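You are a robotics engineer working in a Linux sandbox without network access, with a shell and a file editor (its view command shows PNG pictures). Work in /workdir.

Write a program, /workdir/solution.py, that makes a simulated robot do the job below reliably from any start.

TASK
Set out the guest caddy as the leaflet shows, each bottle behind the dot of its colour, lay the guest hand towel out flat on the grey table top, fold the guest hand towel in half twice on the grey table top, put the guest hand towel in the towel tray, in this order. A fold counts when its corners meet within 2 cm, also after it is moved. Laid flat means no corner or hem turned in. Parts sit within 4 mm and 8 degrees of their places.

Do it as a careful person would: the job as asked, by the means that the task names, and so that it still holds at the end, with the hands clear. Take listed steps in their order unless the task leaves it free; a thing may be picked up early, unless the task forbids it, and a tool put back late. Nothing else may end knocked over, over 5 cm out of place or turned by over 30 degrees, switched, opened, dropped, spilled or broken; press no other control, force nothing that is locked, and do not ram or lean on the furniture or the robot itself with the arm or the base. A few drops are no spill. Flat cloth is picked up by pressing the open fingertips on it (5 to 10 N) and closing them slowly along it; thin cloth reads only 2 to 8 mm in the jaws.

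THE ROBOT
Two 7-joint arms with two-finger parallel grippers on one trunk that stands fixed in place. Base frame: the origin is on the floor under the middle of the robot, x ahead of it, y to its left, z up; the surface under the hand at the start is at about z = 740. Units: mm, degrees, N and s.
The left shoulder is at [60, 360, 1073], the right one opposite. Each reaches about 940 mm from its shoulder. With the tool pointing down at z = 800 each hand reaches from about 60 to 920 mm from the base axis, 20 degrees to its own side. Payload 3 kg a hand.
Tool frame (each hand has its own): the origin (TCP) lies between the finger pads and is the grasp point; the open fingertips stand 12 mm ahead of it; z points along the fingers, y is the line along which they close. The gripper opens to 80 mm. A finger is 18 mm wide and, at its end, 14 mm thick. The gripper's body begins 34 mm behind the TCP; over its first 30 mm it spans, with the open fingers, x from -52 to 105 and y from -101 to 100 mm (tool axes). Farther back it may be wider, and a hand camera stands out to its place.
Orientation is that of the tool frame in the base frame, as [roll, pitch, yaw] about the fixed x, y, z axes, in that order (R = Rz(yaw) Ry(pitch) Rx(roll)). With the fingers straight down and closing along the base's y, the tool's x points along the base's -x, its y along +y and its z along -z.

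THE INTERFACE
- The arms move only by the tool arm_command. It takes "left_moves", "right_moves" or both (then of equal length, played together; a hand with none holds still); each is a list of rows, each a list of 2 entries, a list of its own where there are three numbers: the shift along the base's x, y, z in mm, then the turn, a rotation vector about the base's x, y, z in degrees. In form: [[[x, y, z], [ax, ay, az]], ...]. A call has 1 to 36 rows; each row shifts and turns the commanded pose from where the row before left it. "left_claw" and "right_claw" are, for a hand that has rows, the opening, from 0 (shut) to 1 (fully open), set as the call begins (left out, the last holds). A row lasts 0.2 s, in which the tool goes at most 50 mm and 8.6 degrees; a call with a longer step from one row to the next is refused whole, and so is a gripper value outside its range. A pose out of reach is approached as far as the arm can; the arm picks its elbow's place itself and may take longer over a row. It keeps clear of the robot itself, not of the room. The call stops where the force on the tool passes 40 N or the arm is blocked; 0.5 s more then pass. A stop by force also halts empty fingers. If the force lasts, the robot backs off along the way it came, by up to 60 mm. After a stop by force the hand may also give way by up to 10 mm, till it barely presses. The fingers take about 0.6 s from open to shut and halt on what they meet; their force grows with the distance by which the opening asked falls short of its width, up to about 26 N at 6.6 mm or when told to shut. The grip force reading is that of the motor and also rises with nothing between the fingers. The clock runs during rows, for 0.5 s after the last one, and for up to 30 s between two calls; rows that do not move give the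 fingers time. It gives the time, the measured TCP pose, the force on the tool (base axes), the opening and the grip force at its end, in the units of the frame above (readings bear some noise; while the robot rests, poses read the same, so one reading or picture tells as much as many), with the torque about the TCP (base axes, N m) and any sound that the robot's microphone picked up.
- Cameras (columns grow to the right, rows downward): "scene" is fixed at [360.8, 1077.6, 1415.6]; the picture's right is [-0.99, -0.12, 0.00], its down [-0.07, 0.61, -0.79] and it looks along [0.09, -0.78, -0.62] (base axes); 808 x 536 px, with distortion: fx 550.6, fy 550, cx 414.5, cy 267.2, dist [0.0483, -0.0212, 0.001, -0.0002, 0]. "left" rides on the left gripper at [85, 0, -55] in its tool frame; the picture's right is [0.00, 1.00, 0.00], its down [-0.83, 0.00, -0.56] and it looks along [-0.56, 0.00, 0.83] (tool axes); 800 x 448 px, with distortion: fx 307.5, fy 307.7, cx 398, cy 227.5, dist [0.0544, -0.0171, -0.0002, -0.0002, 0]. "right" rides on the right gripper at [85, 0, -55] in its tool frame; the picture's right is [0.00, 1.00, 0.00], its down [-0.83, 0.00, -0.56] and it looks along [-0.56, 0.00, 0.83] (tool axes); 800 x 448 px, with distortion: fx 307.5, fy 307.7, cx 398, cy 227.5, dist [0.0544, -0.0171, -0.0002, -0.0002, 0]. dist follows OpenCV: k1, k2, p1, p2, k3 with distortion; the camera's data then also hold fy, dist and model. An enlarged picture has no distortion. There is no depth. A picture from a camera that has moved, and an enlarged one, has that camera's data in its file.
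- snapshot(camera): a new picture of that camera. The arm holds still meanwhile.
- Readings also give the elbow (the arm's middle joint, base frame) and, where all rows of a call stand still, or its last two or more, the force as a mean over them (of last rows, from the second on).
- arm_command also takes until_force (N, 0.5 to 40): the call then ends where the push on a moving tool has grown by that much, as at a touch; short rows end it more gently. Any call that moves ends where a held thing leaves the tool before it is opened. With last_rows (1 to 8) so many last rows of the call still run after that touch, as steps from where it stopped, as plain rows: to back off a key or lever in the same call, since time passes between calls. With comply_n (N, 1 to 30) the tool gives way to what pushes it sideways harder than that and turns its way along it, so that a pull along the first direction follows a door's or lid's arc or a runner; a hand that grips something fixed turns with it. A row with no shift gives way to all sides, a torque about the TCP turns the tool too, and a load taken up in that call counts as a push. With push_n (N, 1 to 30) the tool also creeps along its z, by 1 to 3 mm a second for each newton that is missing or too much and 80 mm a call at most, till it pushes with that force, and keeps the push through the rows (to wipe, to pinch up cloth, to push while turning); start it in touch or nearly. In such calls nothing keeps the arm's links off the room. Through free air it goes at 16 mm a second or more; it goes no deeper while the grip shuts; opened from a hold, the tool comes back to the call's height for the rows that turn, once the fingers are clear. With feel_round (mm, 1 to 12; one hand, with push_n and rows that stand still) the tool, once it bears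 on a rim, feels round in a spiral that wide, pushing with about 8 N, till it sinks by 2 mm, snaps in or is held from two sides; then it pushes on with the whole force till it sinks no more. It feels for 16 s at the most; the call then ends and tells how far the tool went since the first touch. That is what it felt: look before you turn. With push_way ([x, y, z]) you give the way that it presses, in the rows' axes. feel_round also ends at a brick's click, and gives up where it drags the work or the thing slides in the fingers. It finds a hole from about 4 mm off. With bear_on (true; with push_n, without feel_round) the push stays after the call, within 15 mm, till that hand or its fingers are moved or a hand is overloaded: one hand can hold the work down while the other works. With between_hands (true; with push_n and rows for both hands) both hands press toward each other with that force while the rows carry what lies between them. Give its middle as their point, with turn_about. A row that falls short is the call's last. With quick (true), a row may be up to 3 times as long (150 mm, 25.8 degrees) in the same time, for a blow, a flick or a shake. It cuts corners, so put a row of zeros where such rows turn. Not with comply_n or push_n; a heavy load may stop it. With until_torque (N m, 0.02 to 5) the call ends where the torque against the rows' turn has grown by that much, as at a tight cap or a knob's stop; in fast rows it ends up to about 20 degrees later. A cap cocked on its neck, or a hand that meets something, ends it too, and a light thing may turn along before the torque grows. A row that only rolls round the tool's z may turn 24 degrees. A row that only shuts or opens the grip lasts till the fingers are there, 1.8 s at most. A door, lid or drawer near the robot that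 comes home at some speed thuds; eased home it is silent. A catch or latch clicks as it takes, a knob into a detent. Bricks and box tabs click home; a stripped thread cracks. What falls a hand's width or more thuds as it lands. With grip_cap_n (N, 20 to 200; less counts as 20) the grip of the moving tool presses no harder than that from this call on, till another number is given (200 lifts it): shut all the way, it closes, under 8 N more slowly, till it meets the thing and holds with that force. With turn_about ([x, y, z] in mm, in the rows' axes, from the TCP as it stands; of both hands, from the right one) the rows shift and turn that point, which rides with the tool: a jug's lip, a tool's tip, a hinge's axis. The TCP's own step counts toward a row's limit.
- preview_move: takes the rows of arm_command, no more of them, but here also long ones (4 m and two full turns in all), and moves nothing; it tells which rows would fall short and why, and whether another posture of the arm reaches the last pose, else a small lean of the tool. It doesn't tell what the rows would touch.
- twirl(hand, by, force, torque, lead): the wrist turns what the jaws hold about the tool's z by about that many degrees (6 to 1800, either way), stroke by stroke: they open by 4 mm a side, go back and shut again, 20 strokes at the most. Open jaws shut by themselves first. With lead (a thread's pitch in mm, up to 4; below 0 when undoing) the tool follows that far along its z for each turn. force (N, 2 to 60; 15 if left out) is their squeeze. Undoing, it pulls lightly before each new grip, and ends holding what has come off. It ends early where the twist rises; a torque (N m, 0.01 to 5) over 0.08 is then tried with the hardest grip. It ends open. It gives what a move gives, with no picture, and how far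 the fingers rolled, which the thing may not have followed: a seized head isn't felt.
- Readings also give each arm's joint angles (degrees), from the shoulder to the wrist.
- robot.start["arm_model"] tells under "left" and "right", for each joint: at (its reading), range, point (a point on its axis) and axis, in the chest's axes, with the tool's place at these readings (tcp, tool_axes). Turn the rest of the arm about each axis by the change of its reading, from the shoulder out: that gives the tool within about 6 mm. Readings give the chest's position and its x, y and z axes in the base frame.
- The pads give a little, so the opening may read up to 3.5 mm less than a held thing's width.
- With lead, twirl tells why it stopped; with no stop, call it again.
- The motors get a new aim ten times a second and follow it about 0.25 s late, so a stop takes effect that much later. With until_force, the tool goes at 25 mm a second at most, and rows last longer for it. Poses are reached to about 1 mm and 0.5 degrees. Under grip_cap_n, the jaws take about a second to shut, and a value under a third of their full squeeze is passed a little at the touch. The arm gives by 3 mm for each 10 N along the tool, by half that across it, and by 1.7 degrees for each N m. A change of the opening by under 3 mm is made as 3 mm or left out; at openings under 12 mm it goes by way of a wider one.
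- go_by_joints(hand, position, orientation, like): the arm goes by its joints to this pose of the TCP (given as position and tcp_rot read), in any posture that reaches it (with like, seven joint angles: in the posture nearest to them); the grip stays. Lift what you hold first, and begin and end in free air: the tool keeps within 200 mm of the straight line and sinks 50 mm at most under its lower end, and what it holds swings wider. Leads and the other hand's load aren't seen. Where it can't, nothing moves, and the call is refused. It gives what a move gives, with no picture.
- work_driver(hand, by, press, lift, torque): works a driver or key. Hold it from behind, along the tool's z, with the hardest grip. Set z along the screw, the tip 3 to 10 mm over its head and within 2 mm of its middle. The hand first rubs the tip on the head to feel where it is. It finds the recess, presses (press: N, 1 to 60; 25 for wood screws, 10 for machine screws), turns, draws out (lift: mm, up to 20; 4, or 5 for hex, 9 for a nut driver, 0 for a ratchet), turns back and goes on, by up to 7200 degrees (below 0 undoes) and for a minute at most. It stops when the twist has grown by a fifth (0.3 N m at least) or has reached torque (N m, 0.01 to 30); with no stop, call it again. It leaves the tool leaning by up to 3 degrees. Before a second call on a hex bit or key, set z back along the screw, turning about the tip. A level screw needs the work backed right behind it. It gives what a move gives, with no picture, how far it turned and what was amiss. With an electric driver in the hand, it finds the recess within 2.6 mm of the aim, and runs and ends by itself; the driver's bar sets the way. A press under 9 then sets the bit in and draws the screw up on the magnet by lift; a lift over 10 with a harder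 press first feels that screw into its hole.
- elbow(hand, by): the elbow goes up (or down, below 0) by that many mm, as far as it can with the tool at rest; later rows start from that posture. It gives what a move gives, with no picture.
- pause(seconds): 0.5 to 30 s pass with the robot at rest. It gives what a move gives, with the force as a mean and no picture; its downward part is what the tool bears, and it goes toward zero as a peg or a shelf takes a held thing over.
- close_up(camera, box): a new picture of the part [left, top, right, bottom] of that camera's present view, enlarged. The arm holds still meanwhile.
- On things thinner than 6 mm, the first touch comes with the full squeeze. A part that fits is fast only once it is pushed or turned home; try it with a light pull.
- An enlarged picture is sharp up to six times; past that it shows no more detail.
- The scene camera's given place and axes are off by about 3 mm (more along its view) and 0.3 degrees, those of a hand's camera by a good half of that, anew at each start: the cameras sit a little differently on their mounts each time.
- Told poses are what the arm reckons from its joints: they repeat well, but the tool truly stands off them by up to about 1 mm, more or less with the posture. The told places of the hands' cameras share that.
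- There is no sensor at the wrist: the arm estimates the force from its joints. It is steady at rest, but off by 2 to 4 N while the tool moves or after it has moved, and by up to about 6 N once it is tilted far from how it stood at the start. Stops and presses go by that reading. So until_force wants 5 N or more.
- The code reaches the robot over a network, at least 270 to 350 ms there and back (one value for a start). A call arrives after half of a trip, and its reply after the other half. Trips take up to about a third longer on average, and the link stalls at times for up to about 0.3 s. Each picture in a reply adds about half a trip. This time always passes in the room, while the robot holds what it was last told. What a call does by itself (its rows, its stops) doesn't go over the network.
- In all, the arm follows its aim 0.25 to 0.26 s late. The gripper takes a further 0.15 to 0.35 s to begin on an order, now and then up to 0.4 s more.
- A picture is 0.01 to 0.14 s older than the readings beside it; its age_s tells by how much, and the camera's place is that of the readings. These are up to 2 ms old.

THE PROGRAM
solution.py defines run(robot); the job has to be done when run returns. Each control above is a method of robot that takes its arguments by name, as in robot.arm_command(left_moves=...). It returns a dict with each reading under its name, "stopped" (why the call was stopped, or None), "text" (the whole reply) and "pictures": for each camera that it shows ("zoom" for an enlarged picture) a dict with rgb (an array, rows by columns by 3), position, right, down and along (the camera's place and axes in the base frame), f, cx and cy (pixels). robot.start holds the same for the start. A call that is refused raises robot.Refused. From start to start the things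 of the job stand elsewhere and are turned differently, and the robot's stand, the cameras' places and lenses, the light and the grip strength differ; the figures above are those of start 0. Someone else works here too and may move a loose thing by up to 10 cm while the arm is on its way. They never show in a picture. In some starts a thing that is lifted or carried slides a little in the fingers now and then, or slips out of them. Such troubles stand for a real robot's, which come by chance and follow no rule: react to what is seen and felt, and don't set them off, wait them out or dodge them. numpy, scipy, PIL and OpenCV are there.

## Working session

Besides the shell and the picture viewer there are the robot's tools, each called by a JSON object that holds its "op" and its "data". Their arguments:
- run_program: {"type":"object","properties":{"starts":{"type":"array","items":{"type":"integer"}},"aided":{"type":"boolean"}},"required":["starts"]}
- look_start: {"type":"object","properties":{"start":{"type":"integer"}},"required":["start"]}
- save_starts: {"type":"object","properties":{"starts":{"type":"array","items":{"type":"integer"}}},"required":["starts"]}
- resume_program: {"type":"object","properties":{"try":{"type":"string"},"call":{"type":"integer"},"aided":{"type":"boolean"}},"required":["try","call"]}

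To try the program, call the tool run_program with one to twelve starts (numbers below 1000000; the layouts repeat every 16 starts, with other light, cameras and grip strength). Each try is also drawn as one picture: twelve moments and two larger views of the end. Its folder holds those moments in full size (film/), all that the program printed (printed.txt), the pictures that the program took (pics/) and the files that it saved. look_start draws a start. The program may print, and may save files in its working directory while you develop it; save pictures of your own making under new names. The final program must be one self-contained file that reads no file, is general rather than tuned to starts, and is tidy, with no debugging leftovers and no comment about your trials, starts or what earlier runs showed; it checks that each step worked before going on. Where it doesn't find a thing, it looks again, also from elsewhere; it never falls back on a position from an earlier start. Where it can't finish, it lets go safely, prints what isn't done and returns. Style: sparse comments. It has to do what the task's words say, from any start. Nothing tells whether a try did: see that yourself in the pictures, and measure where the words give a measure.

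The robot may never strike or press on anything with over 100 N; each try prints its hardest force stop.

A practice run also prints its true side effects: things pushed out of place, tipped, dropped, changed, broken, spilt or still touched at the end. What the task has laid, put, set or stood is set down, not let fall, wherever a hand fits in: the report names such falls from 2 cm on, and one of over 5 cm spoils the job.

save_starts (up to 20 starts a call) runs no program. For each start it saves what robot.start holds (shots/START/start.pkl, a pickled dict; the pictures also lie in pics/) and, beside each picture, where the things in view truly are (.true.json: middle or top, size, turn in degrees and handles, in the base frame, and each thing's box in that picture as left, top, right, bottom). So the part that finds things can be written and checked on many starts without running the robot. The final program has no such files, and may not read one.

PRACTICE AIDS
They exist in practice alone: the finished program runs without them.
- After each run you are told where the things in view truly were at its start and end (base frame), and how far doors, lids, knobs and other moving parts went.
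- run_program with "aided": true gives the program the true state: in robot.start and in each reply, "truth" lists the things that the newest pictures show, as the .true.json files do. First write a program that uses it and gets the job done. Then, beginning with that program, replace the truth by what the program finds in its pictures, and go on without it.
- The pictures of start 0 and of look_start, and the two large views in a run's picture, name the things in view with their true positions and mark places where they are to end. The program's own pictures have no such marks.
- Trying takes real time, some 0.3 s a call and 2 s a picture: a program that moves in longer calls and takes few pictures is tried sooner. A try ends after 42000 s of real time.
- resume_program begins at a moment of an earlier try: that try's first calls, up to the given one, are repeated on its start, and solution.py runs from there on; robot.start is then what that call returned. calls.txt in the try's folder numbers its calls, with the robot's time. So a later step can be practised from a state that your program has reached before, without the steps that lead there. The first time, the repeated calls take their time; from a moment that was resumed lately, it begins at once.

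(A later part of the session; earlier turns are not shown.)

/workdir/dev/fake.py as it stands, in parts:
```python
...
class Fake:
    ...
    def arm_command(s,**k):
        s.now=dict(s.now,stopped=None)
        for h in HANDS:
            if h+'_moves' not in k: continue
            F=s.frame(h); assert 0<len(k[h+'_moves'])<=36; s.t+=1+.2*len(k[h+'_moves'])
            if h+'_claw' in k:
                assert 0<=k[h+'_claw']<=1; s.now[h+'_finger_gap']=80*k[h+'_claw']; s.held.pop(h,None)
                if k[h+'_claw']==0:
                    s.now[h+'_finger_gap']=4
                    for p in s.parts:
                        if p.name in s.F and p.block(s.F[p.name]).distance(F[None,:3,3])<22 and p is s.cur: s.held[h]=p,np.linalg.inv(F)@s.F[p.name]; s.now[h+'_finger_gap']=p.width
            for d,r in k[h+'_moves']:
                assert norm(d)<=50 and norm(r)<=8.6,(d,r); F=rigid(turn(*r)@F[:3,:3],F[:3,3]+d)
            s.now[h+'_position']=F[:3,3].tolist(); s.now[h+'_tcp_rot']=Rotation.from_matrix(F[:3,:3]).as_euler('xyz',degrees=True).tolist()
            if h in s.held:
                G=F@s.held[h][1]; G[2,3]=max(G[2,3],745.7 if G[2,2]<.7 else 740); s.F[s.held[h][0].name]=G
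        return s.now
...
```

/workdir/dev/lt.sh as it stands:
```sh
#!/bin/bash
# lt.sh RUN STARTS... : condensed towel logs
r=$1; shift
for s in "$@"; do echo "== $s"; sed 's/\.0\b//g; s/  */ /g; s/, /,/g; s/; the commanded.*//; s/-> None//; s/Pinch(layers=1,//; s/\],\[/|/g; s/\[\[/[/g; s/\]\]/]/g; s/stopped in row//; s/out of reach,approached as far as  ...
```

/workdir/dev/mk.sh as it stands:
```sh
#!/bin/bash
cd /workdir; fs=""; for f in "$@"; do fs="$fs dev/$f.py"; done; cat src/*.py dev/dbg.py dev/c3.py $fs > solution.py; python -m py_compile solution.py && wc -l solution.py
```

```bash
cd /workdir; sed -i "s/s.now\[h+'_finger_gap'\]=4$/s.now[h+'_finger_gap']=11/" dev/fake.py; timeout 500 python dev/faketowel.py w0.py,w4.py 0 6 -v 2>&1 | cut -c1-200 | tail -70; dev/mk.sh w0 w4
```

```text
73  gauge l 4 None truth low..top [[0, -2, 3]]
73 0.0 fold -> inf   
0.0 ERR2 999 ([[0, 0, 3], [0, -148, 3], [-207, -147, 3], [-207, 1, 3]], 255) [195, 141, 196, 141] None
84 0.0 pinch -> True  L4 d64 c-0.5 gap[11] [([13.4, -0.0], 0)] pitch[0] at[[531, 323]] 
91 0.0 TRIAL 72 64  True ([[0, 0, 3], [0, -148, 3], [-207, -149, 3], [-207, 0, 3]], 255) mid [0, 0] 0 [195, 141, 195, 141]
100 0.0 pinch -> True  L4 d64 c-0.5 gap[11] [([13.4, -0.0], 0)] pitch[0] at[[531, 281]] 
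107 0.0 TRIAL 30 64  True ([[0, 0, 3], [0, -148, 3], [-207, -149, 3], [-207, 0, 3]], 255) mid [0, 0] 0 [195, 141, 195, 141]
116 0.0 pinch -> True  L4 d54 c-0.5 gap[11] [([13.5, 0.2], 0)] pitch[0] at[[537, 323]] 
123 0.0 TRIAL 72 54  True ([[0, 0, 3], [0, -148, 3], [-207, -149, 3], [-207, 0, 3]], 255) mid [0, 0] 0 [195, 141, 195, 141]
132 0.0 pinch -> True  L4 d64 c-0.5 gap[11] [([13.4, -0.0], 0)] pitch[0] at[[531, 281]] 
139 0.0 TRIAL 30 64  True ([[0, 0, 3], [0, -148, 3], [-207, -149, 3], [-207, 0, 3]], 255) mid [0, 0] 0 [195, 141, 195, 141]
148 0.0 pinch -> True  L4 d64 c-0.5 gap[11] [([13.4, -0.0], 0)] pitch[0] at[[531, 323]] 
155 0.0 TRIAL 72 64  True ([[0, 0, 3], [0, -148, 3], [-207, -149, 3], [-207, 0, 3]], 255) mid [0, 0] 0 [195, 141, 195, 141]
164 0.0 pinch -> True  L4 d54 c-0.5 gap[11] [([13.5, 0.2], 0)] pitch[0] at[[537, 281]] 
BAD ['run', 'stow', 'carry'] left [559.6 555.8 786.  -86.    0.    0. ] 456 -62
BAD ['run', 'stow', 'release'] left [559.6 555.8 786.  -86.   -0.    0. ] 456 -62
171 0.0 TRIAL 30 54 tray True ([[0, 0, 3], [0, -148, 3], [207, -159, 3], [207, -10, 3]], 255) mid [-52, -252] -4 [195, 137, 208, 138]
  t 493
layout 6
0 0 choose_site -> None  [416.  22.] [616.  22.] 1 edge 388 cpu8
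0 0 choose_site -> None  [416.  22.] [616.  22.] 1 edge 388 cpu8
3 0.0 look a0.34 False [[413, 118, 743], [471, -97, 743], [642, -51, 743], [656, -1, 743]] 1 750
   hems -1:6.6 1-:7.2 13:7.4 --:7.7
   hems -1:6.6 1-:7.2 13:7.4 --:7.7
13 0.0 pinch -> True  L1 d34 c1.0 gap[11, 11] [([2.2, 0.0], 0), ([5.0, 2.9], 0)] pitch[0, 18] at[[454, 112], [480, -83]] 
13 0.0 pinch -> True  L1 d34 c1.0 gap[None, None] [None, None] pitch[0, 18] at[[454, 112], [480, -83]] 
16 0.0 draw_taut 110.00 -> 188.00   
16 0.0 draw_taut 110.00 -> 188.00   
24 0.0 look a1.00 [412, 300, 411, 299] [[827, -126, 743], [827, 170, 743], [416, 170, 743], [416, -126, 743]] 1 750
aside 16 wipe 1
35 0.0 pinch -> True  L1 d34 c1.0 gap[11, 11] [([2.2, 0.0], 0), ([2.2, 0.0], 0)] pitch[0, 0] at[[430, 156], [427, -112]] 
35 0.0 pinch -> True  L1 d34 c1.0 gap[None, None] [None, None] pitch[0, 0] at[[430, 156], [427, -112]] 
41  sight 25 [[1, -2], [1, 1]] jaw [[], []] [11, 11]
41  sight 25 [[1, -2], [1, 1]] jaw [[], []] [11, 11]
46  gauge l 2 None truth low..top [[-4, 0, 3]]
46  gauge l 2 None truth low..top [[-4, 0, 3]]
46 0.0 fold -> inf   
46 0.0 fold -> inf   
0.0 ERR1 999 [207, 0, 0] [207, 0, 0] [205, 295, 205, 295] 1
wipe 0
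60 0.0 pinch -> True  L2 d48 c0.3 gap[11, 11] [([6.9, 0.9], 0), ([9.7, 3.8], 0)] pitch[6, 24] at[[599, -109], [421, -106]] 
60 0.0 pinch -> True  L2 d48 c0.3 gap[None, None] [None, None] pitch[6, 24] at[[599, -109], [421, -106]] 
66  sight 25 [[1, 0], [-2, 1]] jaw [[], []] [11, 11]
66  sight 25 [[1, 0], [-2, 1]] jaw [[], []] [11, 11]
73  gauge l 4 None truth low..top [[0, -5, 3]]
73  gauge l 4 None truth low..top [[0, -5, 3]]
73 0.0 fold -> inf   
73 0.0 fold -> inf   
0.0 ERR2 999 ([[0, 0, 3], [0, -148, 3], [-207, -148, 3], [-207, 0, 3]], 255) [197, 142, 197, 142] None
84 0.0 pinch -> True  L4 d64 c-0.5 gap[11] [([13.4, -0.0], 0)] pitch[0] at[[582, 56]] 
84 0.0 pinch -> True  L4 d64 c-0.5 gap[None] [None] pitch[0] at[[582, 56]] 
91 0.0 TRIAL 30 64  True ([[0, 0, 3], [0, -148, 3], [-207, -148, 3], [-207, 0, 3]], 255) mid [0, 0] 0 [198, 143, 198, 142]
100 0.0 pinch -> True  L4 d54 c-0.5 gap[11] [([13.5, 0.2], 0)] pitch[0] at[[588, 76]] 
100 0.0 pinch -> True  L4 d54 c-0.5 gap[None] [None] pitch[0] at[[588, 76]] 
107 0.0 TRIAL 50 54  True ([[0, 0, 3], [0, -148, 3], [-207, -148, 3], [-207, 0, 3]], 255) mid [0, 0] 0 [198, 143, 198, 142]
116 0.0 pinch -> True  L4 d54 c-0.5 gap[11] [([13.5, 0.2], 0)] pitch[0] at[[588, 98]] 
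116 0.0 pinch -> True  L4 d54 c-0.5 gap[None] [None] pitch[0] at[[588, 98]] 
123 0.0 TRIAL 72 54  True ([[0, 0, 3], [0, -148, 3], [-207, -148, 3], [-207, 0, 3]], 255) mid [0, 0] 0 [198, 143, 198, 142]
132 0.0 pinch -> True  L4 d64 c-0.5 gap[11] [([13.4, -0.0], 0)] pitch[0] at[[583, 56]] 
132 0.0 pinch -> True  L4 d64 c-0.5 gap[None] [None] pitch[0] at[[583, 56]] 
139 0.0 TRIAL 30 64  True ([[0, 0, 3], [0, -148, 3], [-207, -148, 3], [-207, 0, 3]], 255) mid [0, 0] 0 [198, 143, 198, 142]
148 0.0 pinch -> True  L4 d54 c-0.5 gap[11] [([13.5, 0.2], 0)] pitch[0] at[[588, 98]] 
148 0.0 pinch -> True  L4 d54 c-0.5 gap[None] [None] pitch[0] at[[588, 98]] 
155 0.0 TRIAL 72 54  True ([[0, 0, 3], [0, -148, 3], [-207, -148, 3], [-207, 0, 3]], 255) mid [0, 0] 0 [198, 143, 198, 142]
164 0.0 pinch -> True  L4 d64 c-0.5 gap[11] [([13.4, -0.0], 0)] pitch[0] at[[583, 56]] 
164 0.0 pinch -> True  L4 d64 c-0.5 gap[None] [None] pitch[0] at[[583, 56]] 
BAD ['run', 'stow', 'carry'] left [709.4 332.9 786.  -68.    0.    0. ] 568 -21
BAD ['run', 'stow', 'release'] left [709.4 332.9 786.  -68.    0.    0. ] 568 -21
173 0.0 TRIAL 30 64 tray True ([[0, 0, 3], [0, -148, 3], [-207, -148, 3], [-207, 0, 3]], 255) mid [-217, -185] -22 [197, 142, 198, 142]
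  t 481
2123 solution.py
```

{"op": "run_program", "data": {"starts": [17,19,22,23,25,27,31,18,26,28,30,16], "aided": true}}

```text
start 17: the program ran to its end; ended at 91 s after 42 calls; force stops 0; side effects: none; picture: runs/027_start17/film.png
truly, at the start (base frame, mm): guest shampoo bottle middle [536.0, -304.0, 786.0], turned -77.0 degrees; guest conditioner bottle middle [527.0, -399.0, 786.0], turned -119.0 degrees; guest lotion bottle middle [709.0, -120.0, 786.0], turned 60.0 degrees; guest beaker middle [669.0, -528.0, 783.0], turned -93.0 degrees; guest soap dish middle [504.0, -160.0, 748.0], turned -106.0 degrees; guest soap middle [586.0, -470.0, 751.0], turned -98.0 degrees; guest toothbrush middle [471.0, -354.0, 761.0], turned 4.0 degrees; guest hand towel middle [665.0, 56.0, 762.0], its own corners [[708.0, -6.0, 743.0], [769.0, 61.0, 743.0], [714.0, 187.0, 743.0], [489.0, 79.0, 751.0]], 32% lying open; grey table top top [738.0, 0.0, 740.0], turned -90.0 degrees; towel tray top [702.0, 367.0, 746.0], turned -100.0 degrees; towel tray middle [702.0, 367.0, 757.0], turned -100.0 degrees; toothbrush rest middle [470.0, -330.0, 749.0], turned -86.0 degrees; guest caddy middle [692.0, -360.0, 757.0], turned -90.0 degrees; caddy leaflet middle [922.0, -384.0, 873.0], turned -86.0 degrees
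truly, at the end (base frame, mm): guest shampoo bottle middle [536.0, -304.0, 786.0], turned -77.0 degrees; guest conditioner bottle middle [527.0, -399.0, 786.0], turned -119.0 degrees; guest lotion bottle middle [709.0, -120.0, 786.0], turned 60.0 degrees; guest beaker middle [669.0, -528.0, 783.0], turned -93.0 degrees; guest soap dish middle [504.0, -160.0, 748.0], turned -106.0 degrees; guest soap middle [586.0, -470.0, 751.0], turned -98.0 degrees; guest toothbrush middle [471.0, -354.0, 761.0], turned 4.0 degrees; guest hand towel middle [714.0, 67.0, 743.0], its own corners [[924.0, -77.0, 743.0], [910.0, 220.0, 743.0], [505.0, 209.0, 743.0], [518.0, -63.0, 743.0]], 99% lying open; grey table top top [738.0, 0.0, 740.0], turned -90.0 degrees; towel tray top [702.0, 367.0, 746.0], turned -100.0 degrees

start 19: the program ran to its end; ended at 426 s after 187 calls; force stops 0; side effects: none; picture: runs/027_start19/film.png
truly, at the start (base frame, mm): guest shampoo bottle middle [403.0, -168.0, 786.0], turned -92.0 degrees; guest conditioner bottle middle [491.0, -309.0, 786.0], turned -75.0 degrees; guest lotion bottle middle [489.0, -104.0, 786.0], turned 80.0 degrees; guest beaker middle [482.0, -374.0, 783.0], turned 179.0 degrees; guest soap dish middle [374.0, -439.0, 748.0], turned 0.0 degrees; guest soap middle [457.0, -239.0, 751.0], turned -39.0 degrees; guest toothbrush middle [331.0, -274.0, 761.0], turned -35.0 degrees; guest hand towel middle [467.0, 102.0, 761.0], its own corners [[466.0, 32.0, 743.0], [560.0, 66.0, 743.0], [583.0, 159.0, 743.0], [339.0, 221.0, 748.0]], 30% lying open; grey table top top [638.0, 100.0, 740.0], turned -90.0 degrees; towel tray top [487.0, 505.0, 746.0], turned -81.0 degrees; guest caddy middle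 [592.0, -260.0, 757.0], turned -90.0 degrees; caddy leaflet middle [802.0, -172.0, 873.0], turned -92.0 degrees; toothbrush rest middle [346.0, -255.0, 749.0], turned -125.0 degrees; towel tray middle [487.0, 505.0, 757.0], turned -81.0 degrees
truly, at the end (base frame, mm): guest shampoo bottle middle [403.0, -168.0, 786.0], turned -92.0 degrees; guest conditioner bottle middle [491.0, -309.0, 786.0], turned -75.0 degrees; guest lotion bottle middle [489.0, -104.0, 786.0], turned 80.0 degrees; guest beaker middle [482.0, -374.0, 783.0], turned 179.0 degrees; guest soap dish middle [374.0, -439.0, 748.0], turned 0.0 degrees; guest soap middle [457.0, -239.0, 751.0], turned -39.0 degrees; guest toothbrush middle [331.0, -274.0, 761.0], turned -35.0 degrees; guest hand towel middle [490.0, 504.0, 759.0], its own corners [[545.0, 577.0, 749.0], [592.0, 579.0, 755.0], [587.0, 592.0, 749.0], [565.0, 595.0, 749.0]], 27% lying open; grey table top top [638.0, 100.0, 740.0], turned -90.0 degrees; towel tray top [487.0, 505.0, 746.0], turned -81.0 degrees; towel tray middle [487.0, 505.0, 757.0], turned -81.0 degrees

start 22: the program ran to its end; ended at 139 s after 58 calls; force stops 2, the hardest at 40 N; side effects: none; picture: runs/027_start22/film.png
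truly, at the start (base frame, mm): guest shampoo bottle middle [527.0, -347.0, 786.0], turned -116.0 degrees; guest conditioner bottle middle [572.0, -422.0, 786.0], turned -62.0 degrees; guest lotion bottle middle [544.0, -259.0, 786.0], turned -116.0 degrees; guest beaker middle [485.0, -512.0, 783.0], turned -132.0 degrees; guest soap dish middle [505.0, -194.0, 748.0], turned -174.0 degrees; guest soap middle [613.0, -581.0, 751.0], turned -149.0 degrees; guest toothbrush middle [460.0, -369.0, 761.0], turned 8.0 degrees; guest hand towel middle [559.0, 25.0, 762.0], its own corners [[569.0, -43.0, 743.0], [658.0, 7.0, 743.0], [660.0, 98.0, 743.0], [413.0, 118.0, 752.0]], 30% lying open; grey table top top [738.0, 0.0, 740.0], turned -90.0 degrees; towel tray top [644.0, 352.0, 746.0], turned -68.0 degrees; toothbrush rest middle [458.0, -345.0, 749.0], turned -82.0 degrees; guest caddy middle [692.0, -360.0, 757.0], turned -90.0 degrees; towel tray middle [644.0, 352.0, 757.0], turned -68.0 degrees; caddy leaflet middle [907.0, -366.0, 873.0], turned -98.0 degrees
truly, at the end (base frame, mm): guest shampoo bottle middle [527.0, -347.0, 786.0], turned -116.0 degrees; guest conditioner bottle middle [572.0, -422.0, 786.0], turned -62.0 degrees; guest lotion bottle middle [544.0, -259.0, 786.0], turned -116.0 degrees; guest beaker middle [485.0, -512.0, 783.0], turned -132.0 degrees; guest soap dish middle [505.0, -194.0, 748.0], turned -174.0 degrees; guest soap middle [613.0, -581.0, 751.0], turned -149.0 degrees; guest toothbrush middle [460.0, -369.0, 761.0], turned 8.0 degrees; guest hand towel middle [491.0, 55.0, 748.0], its own corners [[588.0, 192.0, 745.0], [584.0, -100.0, 743.0], [554.0, -77.0, 780.0], [485.0, 197.0, 756.0]], 49% lying open; grey table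 top top [738.0, 0.0, 740.0], turned -90.0 degrees; towel tray top [646.0, 353.0, 746.0], turned -68.0 degrees

start 23: the program ran to its end; ended at 327 s after 141 calls; force stops 0; side effects: none; picture: runs/027_start23/film.png
truly, at the start (base frame, mm): guest shampoo bottle middle [517.0, -238.0, 786.0], turned -74.0 degrees; guest conditioner bottle middle [457.0, -206.0, 786.0], turned -107.0 degrees; guest lotion bottle middle [632.0, -84.0, 786.0], turned -81.0 degrees; guest beaker middle [518.0, -423.0, 783.0], turned -135.0 degrees; guest soap dish middle [443.0, -84.0, 748.0], turned -19.0 degrees; guest soap middle [459.0, -317.0, 751.0], turned -97.0 degrees; guest toothbrush middle [390.0, -254.0, 761.0], turned 3.0 degrees; guest hand towel middle [560.0, 168.0, 761.0], its own corners [[583.0, 101.0, 743.0], [658.0, 165.0, 743.0], [643.0, 267.0, 743.0], [400.0, 240.0, 750.0]], 31% lying open; grey table top top [688.0, 100.0, 740.0], turned -90.0 degrees; towel tray top [634.0, 421.0, 746.0], turned -79.0 degrees; guest caddy middle [642.0, -260.0, 757.0], turned -90.0 degrees; caddy leaflet middle [878.0, -207.0, 873.0], turned -90.0 degrees; toothbrush rest middle [390.0, -230.0, 749.0], turned -87.0 degrees; towel tray middle [634.0, 421.0, 757.0], turned -79.0 degrees
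truly, at the end (base frame, mm): guest shampoo bottle middle [517.0, -238.0, 786.0], turned -74.0 degrees; guest conditioner bottle middle [457.0, -206.0, 786.0], turned -107.0 degrees; guest lotion bottle middle [632.0, -84.0, 786.0], turned -81.0 degrees; guest beaker middle [518.0, -423.0, 783.0], turned -135.0 degrees; guest soap middle [459.0, -317.0, 751.0], turned -97.0 degrees; guest toothbrush middle [390.0, -254.0, 761.0], turned 3.0 degrees; guest hand towel middle [596.0, 473.0, 765.0], its own corners [[543.0, 469.0, 815.0], [529.0, 534.0, 775.0], [514.0, 511.0, 804.0], [531.0, 472.0, 808.0]], 23% lying open; grey table top top [688.0, 100.0, 740.0], turned -90.0 degrees; towel tray middle [650.0, 460.0, 757.0], turned -76.0 degrees

start 25: the program ran to its end; ended at 562 s after 239 calls; force stops 0; side effects: none; picture: runs/027_start25/film.png
truly, at the start (base frame, mm): guest shampoo bottle middle [537.0, -326.0, 786.0], turned -88.0 degrees; guest conditioner bottle middle [518.0, -406.0, 786.0], turned -104.0 degrees; guest lotion bottle middle [649.0, -196.0, 786.0], turned -76.0 degrees; guest beaker middle [404.0, -519.0, 783.0], turned -141.0 degrees; guest soap dish middle [461.0, -320.0, 748.0], turned -79.0 degrees; guest soap middle [451.0, -432.0, 751.0], turned -84.0 degrees; guest toothbrush middle [380.0, -380.0, 761.0], turned -10.0 degrees; guest hand towel middle [541.0, -4.0, 762.0], its own corners [[577.0, -67.0, 743.0], [646.0, 13.0, 743.0], [619.0, 90.0, 743.0], [368.0, 39.0, 750.0]], 31% lying open; grey table top top [688.0, 0.0, 740.0], turned -90.0 degrees; towel tray top [629.0, 373.0, 746.0], turned -69.0 degrees; toothbrush rest middle [386.0, -357.0, 749.0], turned -100.0 degrees; guest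 caddy middle [642.0, -360.0, 757.0], turned -90.0 degrees; towel tray middle [629.0, 373.0, 757.0], turned -69.0 degrees
truly, at the end (base frame, mm): guest shampoo bottle middle [537.0, -326.0, 786.0], turned -88.0 degrees; guest conditioner bottle middle [518.0, -406.0, 786.0], turned -104.0 degrees; guest lotion bottle middle [649.0, -196.0, 786.0], turned -76.0 degrees; guest beaker middle [404.0, -519.0, 783.0], turned -141.0 degrees; guest soap dish middle [461.0, -320.0, 748.0], turned -79.0 degrees; guest soap middle [451.0, -432.0, 751.0], turned -84.0 degrees; guest toothbrush middle [380.0, -380.0, 761.0], turned -10.0 degrees; guest hand towel middle [633.0, 381.0, 758.0], its own corners [[728.0, 443.0, 761.0], [695.0, 474.0, 749.0], [707.0, 479.0, 750.0], [722.0, 472.0, 750.0]], 27% lying open; grey table top top [688.0, 0.0, 740.0], turned -90.0 degrees; towel tray top [629.0, 373.0, 746.0], turned -69.0 degrees; towel tray middle [629.0, 373.0, 757.0], turned -69.0 degrees

start 27: the program ran to its end; ended at 477 s after 196 calls; force stops 0; side effects: none; picture: runs/027_start27/film.png
truly, at the start (base frame, mm): guest shampoo bottle middle [463.0, -386.0, 786.0], turned -68.0 degrees; guest conditioner bottle middle [537.0, -498.0, 786.0], turned 90.0 degrees; guest lotion bottle middle [633.0, -244.0, 786.0], turned -102.0 degrees; guest beaker middle [435.0, -598.0, 783.0], turned -54.0 degrees; guest soap dish middle [478.0, -240.0, 748.0], turned -113.0 degrees; guest soap middle [613.0, -631.0, 751.0], turned 162.0 degrees; guest toothbrush middle [398.0, -417.0, 761.0], turned -5.0 degrees; guest hand towel middle [600.0, -21.0, 762.0], its own corners [[631.0, -82.0, 743.0], [697.0, -12.0, 743.0], [682.0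, 71.0, 743.0], [441.0, 39.0, 752.0]], 29% lying open; grey table top top [688.0, -50.0, 740.0], turned -90.0 degrees; towel tray top [575.0, 299.0, 746.0], turned -113.0 degrees; towel tray middle [575.0, 299.0, 757.0], turned -113.0 degrees; toothbrush rest middle [401.0, -393.0, 749.0], turned -95.0 degrees; guest caddy middle [642.0, -410.0, 757.0], turned -90.0 degrees
truly, at the end (base frame, mm): guest shampoo bottle middle [463.0, -386.0, 786.0], turned -68.0 degrees; guest conditioner bottle middle [537.0, -498.0, 786.0], turned 90.0 degrees; guest lotion bottle middle [633.0, -244.0, 786.0], turned -102.0 degrees; guest beaker middle [435.0, -598.0, 783.0], turned -54.0 degrees; guest soap dish middle [478.0, -240.0, 748.0], turned -113.0 degrees; guest soap middle [613.0, -631.0, 751.0], turned 162.0 degrees; guest toothbrush middle [398.0, -417.0, 761.0], turned -5.0 degrees; guest hand towel middle [549.0, 300.0, 765.0], its own corners [[669.0, 333.0, 749.0], [515.0, 278.0, 749.0], [649.0, 313.0, 749.0], [664.0, 277.0, 749.0]], 26% lying open; grey table top top [688.0, -50.0, 740.0], turned -90.0 degrees; towel tray top [575.0, 299.0, 746.0], turned -113.0 degrees; towel tray middle [575.0, 299.0, 757.0], turned -113.0 degrees; toothbrush rest middle [401.0, -393.0, 749.0], turned -95.0 degrees

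start 31: the program ran to its end; ended at 187 s after 71 calls; force stops 1, the hardest at 49 N; side effects: none; picture: runs/027_start31/film.png
truly, at the start (base frame, mm): guest shampoo bottle middle [452.0, -221.0, 786.0], turned -100.0 degrees; guest conditioner bottle middle [542.0, -414.0, 786.0], turned 167.0 degrees; guest lotion bottle middle [504.0, -252.0, 786.0], turned -80.0 degrees; guest beaker middle [584.0, -557.0, 783.0], turned -105.0 degrees; guest soap dish middle [418.0, -100.0, 748.0], turned -96.0 degrees; guest soap middle [491.0, -342.0, 751.0], turned 104.0 degrees; guest toothbrush middle [386.0, -341.0, 761.0], turned -22.0 degrees; guest hand towel middle [552.0, 33.0, 762.0], its own corners [[577.0, -32.0, 743.0], [651.0, 31.0, 743.0], [640.0, 127.0, 743.0], [397.0, 107.0, 745.0]], 28% lying open; grey table top top [688.0, 50.0, 740.0], turned -90.0 degrees; towel tray top [603.0, 386.0, 746.0], turned -61.0 degrees; towel tray middle [603.0, 386.0, 757.0], turned -61.0 degrees; guest caddy middle [642.0, -310.0, 757.0], turned -90.0 degrees; caddy leaflet middle [860.0, -284.0, 873.0], turned -100.0 degrees; toothbrush rest middle [396.0, -319.0, 749.0], turned -112.0 degrees
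truly, at the end (base frame, mm): guest shampoo bottle middle [452.0, -221.0, 786.0], turned -100.0 degrees; guest conditioner bottle middle [542.0, -414.0, 786.0], turned 167.0 degrees; guest lotion bottle middle [504.0, -252.0, 786.0], turned -80.0 degrees; guest beaker middle [584.0, -557.0, 783.0], turned -105.0 degrees; guest soap middle [491.0, -342.0, 751.0], turned 104.0 degrees; guest toothbrush middle [386.0, -341.0, 761.0], turned -22.0 degrees; guest hand towel middle [565.0, -17.0, 744.0], its own corners [[771.0, -158.0, 743.0], [767.0, 136.0, 743.0], [355.0, 114.0, 743.0], [371.0, -165.0, 746.0]], 98% lying open; grey table top top [688.0, 50.0, 740.0], turned -90.0 degrees; towel tray top [603.0, 386.0, 746.0], turned -61.0 degrees

start 18: the program ran to its end; ended at 148 s after 66 calls; force stops 0; side effects: none; picture: runs/027_start18/film.png
truly, at the start (base frame, mm): guest shampoo bottle middle [456.0, -272.0, 786.0], turned -75.0 degrees; guest conditioner bottle middle [504.0, -356.0, 786.0], turned -73.0 degrees; guest lotion bottle middle [627.0, -190.0, 786.0], turned 150.0 degrees; guest beaker middle [405.0, -535.0, 783.0], turned -145.0 degrees; guest soap dish middle [499.0, -126.0, 748.0], turned 168.0 degrees; guest soap middle [523.0, -475.0, 751.0], turned 98.0 degrees; guest toothbrush middle [399.0, -397.0, 761.0], turned 2.0 degrees; guest hand towel middle [534.0, -11.0, 763.0], its own corners [[572.0, -74.0, 743.0], [634.0, 3.0, 743.0], [595.0, 107.0, 743.0], [361.0, 25.0, 748.0]], 31% lying open; grey table top top [688.0, 0.0, 740.0], turned -90.0 degrees; towel tray top [577.0, 376.0, 746.0], turned -85.0 degrees; guest caddy middle [642.0, -360.0, 757.0], turned -90.0 degrees; toothbrush rest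 middle [400.0, -373.0, 749.0], turned -88.0 degrees; caddy leaflet middle [857.0, -412.0, 873.0], turned -87.0 degrees; towel tray middle [577.0, 376.0, 757.0], turned -85.0 degrees
truly, at the end (base frame, mm): guest shampoo bottle middle [456.0, -272.0, 786.0], turned -75.0 degrees; guest conditioner bottle middle [504.0, -356.0, 786.0], turned -73.0 degrees; guest lotion bottle middle [627.0, -190.0, 786.0], turned 150.0 degrees; guest beaker middle [405.0, -535.0, 783.0], turned -145.0 degrees; guest soap dish middle [499.0, -126.0, 748.0], turned 168.0 degrees; guest soap middle [523.0, -475.0, 751.0], turned 98.0 degrees; guest toothbrush middle [399.0, -397.0, 761.0], turned 2.0 degrees; guest hand towel middle [476.0, 100.0, 746.0], its own corners [[568.0, -56.0, 743.0], [572.0, 240.0, 743.0], [572.0, 255.0, 753.0], [582.0, -35.0, 748.0]], 52% lying open; grey table top top [688.0, 0.0, 740.0], turned -90.0 degrees; towel tray top [577.0, 376.0, 746.0], turned -85.0 degrees; towel tray middle [577.0, 376.0, 757.0], turned -85.0 degrees

start 26: the program ran to its end; ended at 404 s after 186 calls; force stops 0; side effects: none; picture: runs/027_start26/film.png
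truly, at the start (base frame, mm): guest shampoo bottle middle [524.0, -312.0, 786.0], turned -56.0 degrees; guest conditioner bottle middle [574.0, -410.0, 786.0], turned -112.0 degrees; guest lotion bottle middle [462.0, -221.0, 786.0], turned 67.0 degrees; guest beaker middle [473.0, -513.0, 783.0], turned -128.0 degrees; guest soap dish middle [558.0, -151.0, 748.0], turned 177.0 degrees; guest soap middle [648.0, -562.0, 751.0], turned -40.0 degrees; guest toothbrush middle [443.0, -365.0, 761.0], turned -14.0 degrees; guest hand towel middle [576.0, -14.0, 762.0], its own corners [[592.0, -81.0, 743.0], [677.0, -26.0, 743.0], [666.0, 76.0, 743.0], [423.0, 66.0, 747.0]], 29% lying open; grey table top top [738.0, 0.0, 740.0], turned -90.0 degrees; towel tray top [710.0, 374.0, 746.0], turned -68.0 degrees; toothbrush rest middle [450.0, -343.0, 749.0], turned -104.0 degrees; guest caddy middle [692.0, -360.0, 757.0], turned -90.0 degrees; towel tray middle [710.0, 374.0, 757.0], turned -68.0 degrees; caddy leaflet middle [965.0, -327.0, 873.0], turned -90.0 degrees
truly, at the end (base frame, mm): guest shampoo bottle middle [524.0, -312.0, 786.0], turned -56.0 degrees; guest conditioner bottle middle [574.0, -410.0, 786.0], turned -112.0 degrees; guest lotion bottle middle [462.0, -221.0, 786.0], turned 67.0 degrees; guest beaker middle [473.0, -513.0, 783.0], turned -128.0 degrees; guest soap dish middle [558.0, -151.0, 748.0], turned 177.0 degrees; guest soap middle [648.0, -562.0, 751.0], turned -40.0 degrees; guest toothbrush middle [443.0, -365.0, 761.0], turned -14.0 degrees; guest hand towel middle [698.0, 366.0, 764.0], its own corners [[797.0, 435.0, 772.0], [721.0, 306.0, 749.0], [777.0, 475.0, 749.0], [796.0, 460.0, 749.0]], 26% lying open; grey table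 top top [738.0, 0.0, 740.0], turned -90.0 degrees; towel tray top [710.0, 374.0, 746.0], turned -68.0 degrees; towel tray middle [710.0, 374.0, 757.0], turned -68.0 degrees

start 28: the program ran to its end; ended at 433 s after 189 calls; force stops 0; side effects: none; picture: runs/027_start28/film.png
truly, at the start (base frame, mm): guest shampoo bottle middle [420.0, -263.0, 786.0], turned 42.0 degrees; guest conditioner bottle middle [478.0, -254.0, 786.0], turned -104.0 degrees; guest lotion bottle middle [578.0, -95.0, 786.0], turned -59.0 degrees; guest beaker middle [452.0, -367.0, 783.0], turned 167.0 degrees; guest soap dish middle [427.0, -493.0, 748.0], turned 138.0 degrees; guest soap middle [363.0, -28.0, 751.0], turned 154.0 degrees; guest toothbrush middle [329.0, -253.0, 761.0], turned -23.0 degrees; guest hand towel middle [524.0, 149.0, 762.0], its own corners [[556.0, 87.0, 743.0], [619.0, 161.0, 743.0], [591.0, 258.0, 743.0], [350.0, 191.0, 750.0]], 31% lying open; grey table top top [638.0, 100.0, 740.0], turned -90.0 degrees; towel tray top [583.0, 475.0, 746.0], turned -76.0 degrees; guest caddy middle [592.0, -260.0, 757.0], turned -90.0 degrees; caddy leaflet middle [795.0, -218.0, 873.0], turned -83.0 degrees; toothbrush rest middle [339.0, -232.0, 749.0], turned -113.0 degrees; towel tray middle [583.0, 475.0, 757.0], turned -76.0 degrees
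truly, at the end (base frame, mm): guest shampoo bottle middle [420.0, -263.0, 786.0], turned 42.0 degrees; guest conditioner bottle middle [478.0, -254.0, 786.0], turned -104.0 degrees; guest lotion bottle middle [578.0, -95.0, 786.0], turned -59.0 degrees; guest beaker middle [452.0, -367.0, 783.0], turned 167.0 degrees; guest soap dish middle [427.0, -493.0, 748.0], turned 138.0 degrees; guest soap middle [363.0, -28.0, 751.0], turned 154.0 degrees; guest toothbrush middle [329.0, -253.0, 761.0], turned -23.0 degrees; guest hand towel middle [579.0, 480.0, 758.0], its own corners [[650.0, 549.0, 770.0], [662.0, 558.0, 749.0], [666.0, 572.0, 756.0], [678.0, 562.0, 759.0]], 27% lying open; towel tray top [583.0, 475.0, 746.0], turned -76.0 degrees; towel tray middle [583.0, 475.0, 757.0], turned -76.0 degrees

start 30: the program ran to its end; ended at 250 s after 94 calls; force stops 0; side effects: none; picture: runs/027_start30/film.png
truly, at the start (base frame, mm): guest shampoo bottle middle [348.0, -100.0, 786.0], turned -17.0 degrees; guest conditioner bottle middle [383.0, -300.0, 786.0], turned -146.0 degrees; guest lotion bottle middle [438.0, -33.0, 786.0], turned 175.0 degrees; guest beaker middle [305.0, -399.0, 783.0], turned -75.0 degrees; guest soap dish middle [352.0, -14.0, 748.0], turned -147.0 degrees; guest soap middle [342.0, -167.0, 751.0], turned 94.0 degrees; guest toothbrush middle [287.0, -214.0, 761.0], turned 0.0 degrees; guest hand towel middle [445.0, 213.0, 761.0], its own corners [[448.0, 145.0, 743.0], [541.0, 188.0, 743.0], [555.0, 268.0, 743.0], [309.0, 320.0, 748.0]], 30% lying open; grey table top top [588.0, 150.0, 740.0], turned -90.0 degrees; towel tray top [449.0, 557.0, 746.0], turned -61.0 degrees; caddy leaflet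 middle [765.0, -162.0, 873.0], turned -89.0 degrees; guest caddy middle [542.0, -210.0, 757.0], turned -90.0 degrees; towel tray middle [449.0, 557.0, 757.0], turned -61.0 degrees; toothbrush rest middle [288.0, -190.0, 749.0], turned -90.0 degrees
truly, at the end (base frame, mm): guest shampoo bottle middle [348.0, -100.0, 786.0], turned -17.0 degrees; guest conditioner bottle middle [383.0, -300.0, 786.0], turned -146.0 degrees; guest lotion bottle middle [438.0, -33.0, 786.0], turned 175.0 degrees; guest beaker middle [305.0, -399.0, 783.0], turned -75.0 degrees; guest soap dish middle [352.0, -14.0, 748.0], turned -147.0 degrees; guest soap middle [342.0, -167.0, 751.0], turned 94.0 degrees; guest toothbrush middle [287.0, -214.0, 761.0], turned 0.0 degrees; guest hand towel middle [436.0, 251.0, 747.0], its own corners [[539.0, 388.0, 743.0], [520.0, 99.0, 744.0], [502.0, 109.0, 749.0], [535.0, 401.0, 755.0]], 49% lying open; grey table top top [588.0, 150.0, 740.0], turned -90.0 degrees; towel tray top [449.0, 557.0, 746.0], turned -61.0 degrees

start 16: the program ran to its end; ended at 438 s after 199 calls; force stops 0; side effects: none; picture: runs/027_start16/film.png
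truly, at the start (base frame, mm): guest shampoo bottle middle [392.0, -57.0, 786.0], turned -105.0 degrees; guest conditioner bottle middle [401.0, -124.0, 786.0], turned -81.0 degrees; guest lotion bottle middle [530.0, 4.0, 786.0], turned 49.0 degrees; guest beaker middle [419.0, -332.0, 783.0], turned 76.0 degrees; guest soap dish middle [416.0, -207.0, 748.0], turned -90.0 degrees; guest soap middle [389.0, 15.0, 751.0], turned -128.0 degrees; guest toothbrush middle [327.0, -206.0, 761.0], turned -6.0 degrees; guest hand towel middle [465.0, 258.0, 761.0], its own corners [[486.0, 194.0, 743.0], [562.0, 260.0, 743.0], [552.0, 345.0, 743.0], [307.0, 329.0, 744.0]], 29% lying open; grey table top top [638.0, 200.0, 740.0], turned -90.0 degrees; towel tray top [495.0, 592.0, 746.0], turned -86.0 degrees; guest caddy middle [592.0, -160.0, 757.0], turned -90.0 degrees; caddy leaflet middle [829.0, -127.0, 873.0], turned -99.0 degrees; towel tray middle [495.0, 592.0, 757.0], turned -86.0 degrees; toothbrush rest middle [331.0, -182.0, 749.0], turned -96.0 degrees
truly, at the end (base frame, mm): guest shampoo bottle middle [392.0, -57.0, 786.0], turned -105.0 degrees; guest conditioner bottle middle [401.0, -124.0, 786.0], turned -81.0 degrees; guest lotion bottle middle [530.0, 4.0, 786.0], turned 49.0 degrees; guest beaker middle [419.0, -332.0, 783.0], turned 76.0 degrees; guest soap dish middle [416.0, -207.0, 748.0], turned -90.0 degrees; guest soap middle [389.0, 15.0, 751.0], turned -128.0 degrees; guest toothbrush middle [327.0, -206.0, 761.0], turned -6.0 degrees; guest hand towel middle [496.0, 602.0, 757.0], its own corners [[596.0, 647.0, 770.0], [600.0, 659.0, 749.0], [604.0, 671.0, 755.0], [598.0, 673.0, 763.0]], 28% lying open; grey table top top [638.0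, 200.0, 740.0], turned -90.0 degrees; towel tray top [495.0, 597.0, 746.0], turned -86.0 degrees; towel tray middle [495.0, 597.0, 757.0], turned -86.0 degrees
```

```bash
cd /workdir; X='hems\|sight\|choose\|draw_taut' W=230 dev/lt.sh 027 17 19 22 23 25 27
```

```text
== 17
7 21.1 look a0.32 False [708,-6,743|769,61,743|714,187,743|489,79,751] 0.32 819
16 43.4 pinch -> True L1 d34 c1 gap[4.8,6.8] [([4.2,1.9],5),([5.8,3.4],4)] pitch[0,18] at[695,173|502,77] 
 STOP 18 50.9  14 (right hand): the force on the tool changed by as much as was asked
26 76.3 look a0.98 [404,297,407,294] [924,-77,743|910,220,743|505,209,743|518,-63,743] 0.99 758
aside 12 wipe 0
26 76.3 fold  
32 81.3 fold  
38 86.5 fold  
42 90.1 lost [924,-77,743|910,220,743|505,209,743|518,-63,743] 0.99 758
== 19
11 34.5 look a0.30 [183,189,203,231] [466,32,743|560,66,743|583,159,743|339,221,748] 0.3 807
20 54.4 pinch -> True L1 d34 c1 gap[4.5,3.6] [([7.3,5.2],4),([4.9,2.5],7)] pitch[24,-6] at[565,159|356,215] 
 STOP 22 62.7  13 (left hand): the force on the tool changed by as much as was asked
32 93 look a1.01 [416,300,418,296] [814,332,743|787,36,746|377,66,744|397,354,747] 1 750
aside 12 wipe 0
43 114.5 pinch -> True L1 d34 c1 gap[5,3.1] [([4.3,1.8],7),([4.1,1.7],2)] pitch[0,0] at[409,345|389,78] 
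54 gauge l 2 ([-5,2|3,2]) truth low..top [2,-2,3|-5,3,11]
55 gauge r 2 ([-13,-10|-3,2]) truth low..top [-7,1,3|-15,-10,9]
55 135.2 fold -> 17.92 
146.5 ERR1 18 [-7,5,8] [-8,11,6] [194,305,207,303] 1
wipe 0
 PREVIEW 59 right hand would fall short: row 8,9 (row 8: the arm would meet the other arm; short by 14 mm and 0 degrees; another posture of the arm reaches the last pose)
 STOP 69 170.1  3 (left hand): the held thing left the tool
71 173.2 pinch -> True L2 d40 c0.3 gap[5.3,6.7] [([9.7,4],7),([10.9,5.1],3)] pitch[12,24] at[523,89|365,91] 
85 gauge l 4 ([-29,-4|-1,-4]) truth low..top [-11,-4,3|-5,-12,8|0,0,12|-29,-1,31]
85 202.4 fold -> 28.63 
208.9 ERR2 29 ([0,0,3|-8,6,8|4,11,12|3,-18,31],29) [208,156,212,144] ([0,-1],0)
 STOP 94 223.2  3 (left hand): the held thing left the tool
96 227 pinch -> True L4 d54 c-0.5 gap[16.8] [([16.5,3.2],9)] pitch[0] at[529,309] 
103 244.6 TRIAL 72 54 True ([0,0,3|6,10,7|24,17,5|31,0,21],31) mid [0,-7] 3 [211,156,209,156]
112 262.1 pinch -> True L4 d54 c-0.5 gap[16.8] [([15.7,2.9],9)] pitch[0] at[530,328] 
119 279.7 TRIAL 50 54 True ([0,0,3|18,-3,4|33,3,3|41,-14,13],44) mid [-3,1] -1 [214,149,209,154]
128 296.3 pinch -> True L4 d54 c-0.5 gap[14.3] [([15.2,2.2],8)] pitch[0] at[531,306] 
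135 314.4 TRIAL 72 54 True ([0,0,3|21,4,3|37,7,3|40,-5,14],40) mid [2,-6] 1 [210,151,198,157]
144 331.4 pinch -> True L4 d64 c-0.5 gap[20.2] [([15.1,1.9],6)] pitch[0] at[527,344] 
152 350.3 TRIAL 30 64 True ([0,0,3|15,6,3|27,7,3|30,-7,13],31) mid [-2,7] -8 [208,150,202,150]
161 366.8 pinch -> True L4 d64 c-0.5 gap[19] [([15.5,2.1],8)] pitch[0] at[528,323] 
168 385.4 TRIAL 50 64 True ([0,0,3|2,15,8|18,12,6|18,-1,18],23) mid [7,3] -5 [207,151,208,148]
177 402.2 pinch -> True L4 d64 c-0.5 gap[17.6] [([15.4,2],8)] pitch[0] at[533,302] 
185 421.1 TRIAL 72 64 tray True ([0,0,9|22,16,9|43,10,9|47,-4,15],47) mid [5,-1] -2 [210,149,204,160]
== 22
9 27.7 look a0.30 [182,180,199,233] [569,-43,743|658,7,743|660,98,743|413,118,752] 0.3 809
18 49.3 pinch -> True L1 d34 c1 gap[4.7,4.7] [([4.4,2.2],5),([7.2,5],2)] pitch[0,24] at[637,98|425,112] 
 STOP 20 58.5  14 (left hand): the force on the tool changed by as much as was asked
33 90.4 look a0.99 [411,296,415,296] [825,187,745|827,-109,743|416,-116,744|412,176,753] 1 753
aside 16 wipe 1
44 111.5 pinch -> True L1 d34 c1 gap[3.1,4.2] [([4.1,1.5],4),([4.2,1.8],6)] pitch[0,0] at[421,166|429,-101] 
 STOP 51 122.7  4 (left hand): the force on the tool passed its limit at 40 N (the readings are from after the stop)
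 STOP 52 124  1 (left hand): the force on the tool passed its limit at 40 N (the readings are from after the stop)
53 126.3 put_down -> False 
53 126.3 fold -> inf 
138.4 ERR1 999 [-103,5,11] [-30,23,37] [175,290,208,304] 1
58 138.4 lost [588,192,745|584,-100,743|554,-77,780|485,197,756] 0.49 780
== 23
11 33.7 look a0.31 [193,189,202,240] [583,101,743|658,165,743|643,267,743|400,240,750] 0.31 807
21 58.8 pinch -> True L1 d34 c1 gap[4.4,5.5] [([6.9,4.9],2),([5.1,2.7],6)] pitch[18,6] at[625,258|414,236] 
 STOP 23 67.4  14 (right hand): the force on the tool changed by as much as was asked
34 97 look a0.98 [406,297,413,289] [762,-17,743|743,278,743|334,253,742|357,-23,751] 0.98 751
aside 16 wipe 1
45 118.7 pinch -> True L1 d34 c1 gap[4.6,4.6] [([5.4,3.1],5),([5.6,3.2],5)] pitch[-12,12] at[348,239|371,-20] 
56 gauge l 2 ([-6,6|3,7]) truth low..top [-1,-4,3|-3,7,17]
57 gauge r 2 ([1,-20|1,2]) truth low..top [-4,-2,3|5,-26,14]
57 136.5 fold -> 21.55 
146.9 ERR1 22 [-2,11,14] [9,25,11] [210,304,202,301] 1
wipe 1
 PREVIEW 61 right hand would fall short: row 6,7,8,9 (row 6: the arm would meet the other arm; short by 101 mm and 4 degrees; another posture of the arm reaches the last pose)
74 179.8 pinch -> True L2 d40 c0.3 gap[6.3,8.4] [([9.6,3.6],4),([10.6,4.8],5)] pitch[12,24] at[506,1|339,1] 
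 STOP 83 195  9 (left hand): the arm was blocked (arm near the other arm)
87 gauge l 4 ([-14,-9|-7,7]) truth low..top [-19,3,3|-7,3,9|-5,3,15|-10,-12,31]
87 204.9 fold -> 19.02 
211.3 ERR2 19 ([0,0,3|-1,12,9|0,14,15|-15,9,31],17) [207,151,205,143] ([-41,24],-89)
98 229.9 pinch -> True L4 d54 c-0.5 gap[15.3] [([15.6,2.8],5)] pitch[0] at[494,242] 
106 249.1 TRIAL 50 54 True ([0,0,3|-4,14,9|-5,14,15|-7,8,25],15) mid [2,3] -4 [211,152,203,147]
 STOP 113 264.5  3 (left hand): the held thing left the tool
115 267.4 pinch -> True L4 d64 c-0.5 gap[16] [([15.7,2.6],7)] pitch[0] at[497,236] 
122 285.3 TRIAL 50 64 True ([0,0,3|-1,15,9|5,13,15|-1,6,25],15) mid [-1,10] -9 [207,152,204,151]
131 303.3 pinch -> True L4 d64 c-0.5 gap[16.6] [([15.7,2.5],5)] pitch[0] at[494,237] 
139 322.7 TRIAL 50 64 tray True ([0,0,35|-19,22,64|-61,18,68|-66,8,75],66) mid [-19,-18] -3 [152,203,169,171]
== 25
9 26.2 look a0.31 [238,195,177,198] [577,-67,743|646,13,743|619,90,743|368,39,750] 0.31 810
18 47.2 pinch -> True L1 d34 c1 gap[4.6,4] [([4.3,1.9],5),([5.8,3.6],4)] pitch[0,18] at[599,82|383,36] 
 STOP 20 55.2  13 (left hand): the force on the tool changed by as much as was asked
28 79 look a0.97 [395,295,411,289] [778,-107,743|775,188,743|364,178,743|381,-93,743] 0.98 757
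37 100.2 pinch -> True L1 d34 c1 gap[4.4,3.2] [([4.2,1.5],6),([3.5,1.5],5)] pitch[0,0] at[759,174|379,166] 
47 137 look a0.83 [415,240,403,265] [799,-62,743|776,175,743|378,168,756|385,-92,743] 0.84 779
56 155.7 pinch -> True L1 d34 c1 gap[4,3.6] [([4.7,2.6],2),([4.1,1.9],4)] pitch[6,0] at[390,155|395,-79] 
 STOP 58 163  15 (right hand): the force on the tool changed by as much as was asked
66 186.9 look a0.99 [411,298,409,292] [784,-110,743|779,187,743|373,185,751|372,-104,744] 1 751
aside 12 wipe 1
77 207.7 pinch -> True L1 d34 c1 gap[3.2,4.6] [([4.1,1.7],6),([4.4,2],4)] pitch[0,0] at[384,174|385,-91] 
89 gauge l 2 ([-4,5|0,5]) truth low..top [-1,-3,3|-2,4,7]
90 gauge r 2 ([-32,-9|3,0]) truth low..top [1,-2,3|-3,-11,12]
90 227.1 fold -> 35.77 
236.5 ERR1 36 [-2,7,4] [-4,9,9] [195,300,204,300] 1
wipe 1
104 257.6 pinch -> True L2 d40 c0.3 gap[4.4,5.3] [([9.4,3.4],4),([11.2,5.4],6)] pitch[12,24] at[512,-75|351,-82] 
106 262 fold  
122 297.6 pinch -> True L2 d44 c0.3 gap[7.4,5.1] [([9.3,3.2],5),([11,5.2],3)] pitch[12,24] at[511,-59|344,-67] 
136 gauge l 4 ([-9,-4|14,-1]) truth low..top [-3,-5,3|4,-8,6|13,-4,9|-10,-1,27]
136 322.4 fold -> 26.28 
328.7 ERR2 26 ([0,0,3|-3,7,6|2,16,9|3,-8,27],24) [208,161,206,145] ([3,-1],0)
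147 345.6 pinch -> True L4 d54 c-0.5 gap[16.7] [([15.3,2.4],5)] pitch[0] at[504,182] 
154 363.2 TRIAL 50 54 True ([0,0,3|-1,6,8|9,10,8|8,-14,26],24) mid [5,3] -6 [206,157,208,146]
163 380.1 pinch -> True L4 d54 c-0.5 gap[15.8] [([15.5,2.2],7)] pitch[0] at[522,187] 
170 397.7 TRIAL 30 54 True ([0,0,3|-1,6,8|8,7,11|7,-19,24],27) mid [-5,11] -15 [201,156,206,143]
181 425.1 pinch -> True L4 d54 c-0.5 gap[13.1] [([15.3,2],5)] pitch[0] at[503,141] 
189 450.5 TRIAL 72 54 True ([0,0,3|0,12,7|16,6,24|18,-18,19],36) mid [4,-4] 4 [207,157,214,148]
198 468.4 pinch -> True L4 d54 c-0.5 gap[12.5] [([15,2.3],7)] pitch[0] at[517,170] 
205 486.3 TRIAL 50 54 True ([0,0,3|46,44,3|62,35,3|61,8,17],70) mid [-3,7] -7 [208,151,216,147]
214 502.9 pinch -> True L4 d64 c-0.5 gap[15.2] [([15.6,2.2],5)] pitch[0] at[510,185] 
221 520.6 TRIAL 30 64 True ([0,0,3|15,4,3|29,-7,3|27,-38,14],47) mid [-1,10] -13 [210,152,214,147]
230 538.4 pinch -> True L4 d64 c-0.5 gap[16.1] [([15.1,2],7)] pitch[0] at[515,180] 
237 556.4 TRIAL 30 64 tray True ([0,0,9|13,2,10|26,-9,10|24,-39,21],45) mid [4,7] -6 [214,151,208,148]
== 27
9 26.6 look a0.30 [186,191,184,233] [631,-82,743|697,-12,743|682,71,743|441,39,752] 0.29 809
18 48 pinch -> True L1 d34 c1 gap[4.3,4] [([4.6,2.6],4),([6.2,3.8],4)] pitch[6,18] at[658,65|453,37] 
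 STOP 20 56.4  12 (right hand): the force on the tool changed by as much as was asked
28 81.6 look a0.98 [412,294,403,294] [806,-153,743|772,140,743|372,116,743|393,-166,753] 0.99 753
aside 16 wipe 0
39 102.8 pinch -> True L1 d34 c1 gap[3.6,4.7] [([4.2,2],5),([3.8,1.6],4)] pitch[0,0] at[383,104|405,-160] 
50 gauge l 2 ([-8,19|-1,18]) truth low..top [-1,-2,3|-8,17,5]
51 gauge r 2 ([2,-21|-1,1]) truth low..top [-4,0,3|8,-26,15]
51 120.4 fold -> 21.85 
132.8 ERR1 22 [-8,19,2] [12,27,12] [203,310,202,300] 1
wipe 1
67 157.8 pinch -> True L2 d40 c0.3 gap[5.4,6.8] [([10.7,5.3],4),([9.7,3.6],4)] pitch[24,12] at[354,-153|511,-149] 
 SHORT 77 174.3 left hand  row 3 (row 3: the arm would meet the other arm; short by 6 mm and 1 degrees)
82 gauge r 4 ([-12,-9|2,5]) truth low..top [-20,0,3|-1,-8,5|-5,7,11|-12,-12,33]
82 187.7 fold -> 22.67 
199.7 ERR2 23 ([0,0,3|-8,19,5|8,15,11|-12,9,33],21) [205,153,206,143] ([-1,-3],0)
94 217.6 pinch -> True L4 d64 c-0.5 gap[18.4] [([15.5,2.3],7)] pitch[0] at[499,96] 
104 244.3 TRIAL 50 64 True ([0,0,3|-2,14,8|20,3,9|8,-4,24],25) mid [-1,6] -6 [210,152,214,150]
113 262.7 pinch -> True L4 d64 c-0.5 gap[19.4] [([16.2,2.6],7)] pitch[0] at[505,62] 
121 282.1 TRIAL 72 64 True ([0,0,3|-1,12,8|23,0,6|21,-15,18],36) mid [3,-3] 2 [211,156,221,148]
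130 299.7 pinch -> True L4 d54 c-0.5 gap[19.4] [([16.4,3.1],6)] pitch[0] at[519,65] 
137 318.5 TRIAL 72 54 True ([0,0,3|-4,13,8|24,-1,6|21,-18,17],41) mid [0,1] -1 [209,151,218,151]
147 342.6 pinch -> True L4 d54 c-0.5 gap[13] [([15.4,2.4],4)] pitch[0] at[514,104] 
156 372.1 TRIAL 30 54 True ([0,0,3|-2,15,8|21,0,3|10,-13,21],31) mid [-10,17] -13 [204,150,214,148]
166 396.9 pinch -> True L4 d54 c-0.5 gap[14.4] [([15.3,2.4],6)] pitch[0] at[497,61] 
176 424.2 TRIAL 72 54 True ([0,0,11|107,55,3|131,31,3|106,76,5],137) mid [55,11] 31 [196,136,173,148]
186 449.9 pinch -> True L4 d64 c-0.5 gap[19.4] [([18.5,5],14)] pitch[0] at[527,124] 
194 470.7 TRIAL 50 64 tray True None mid [-25,3] False False
```

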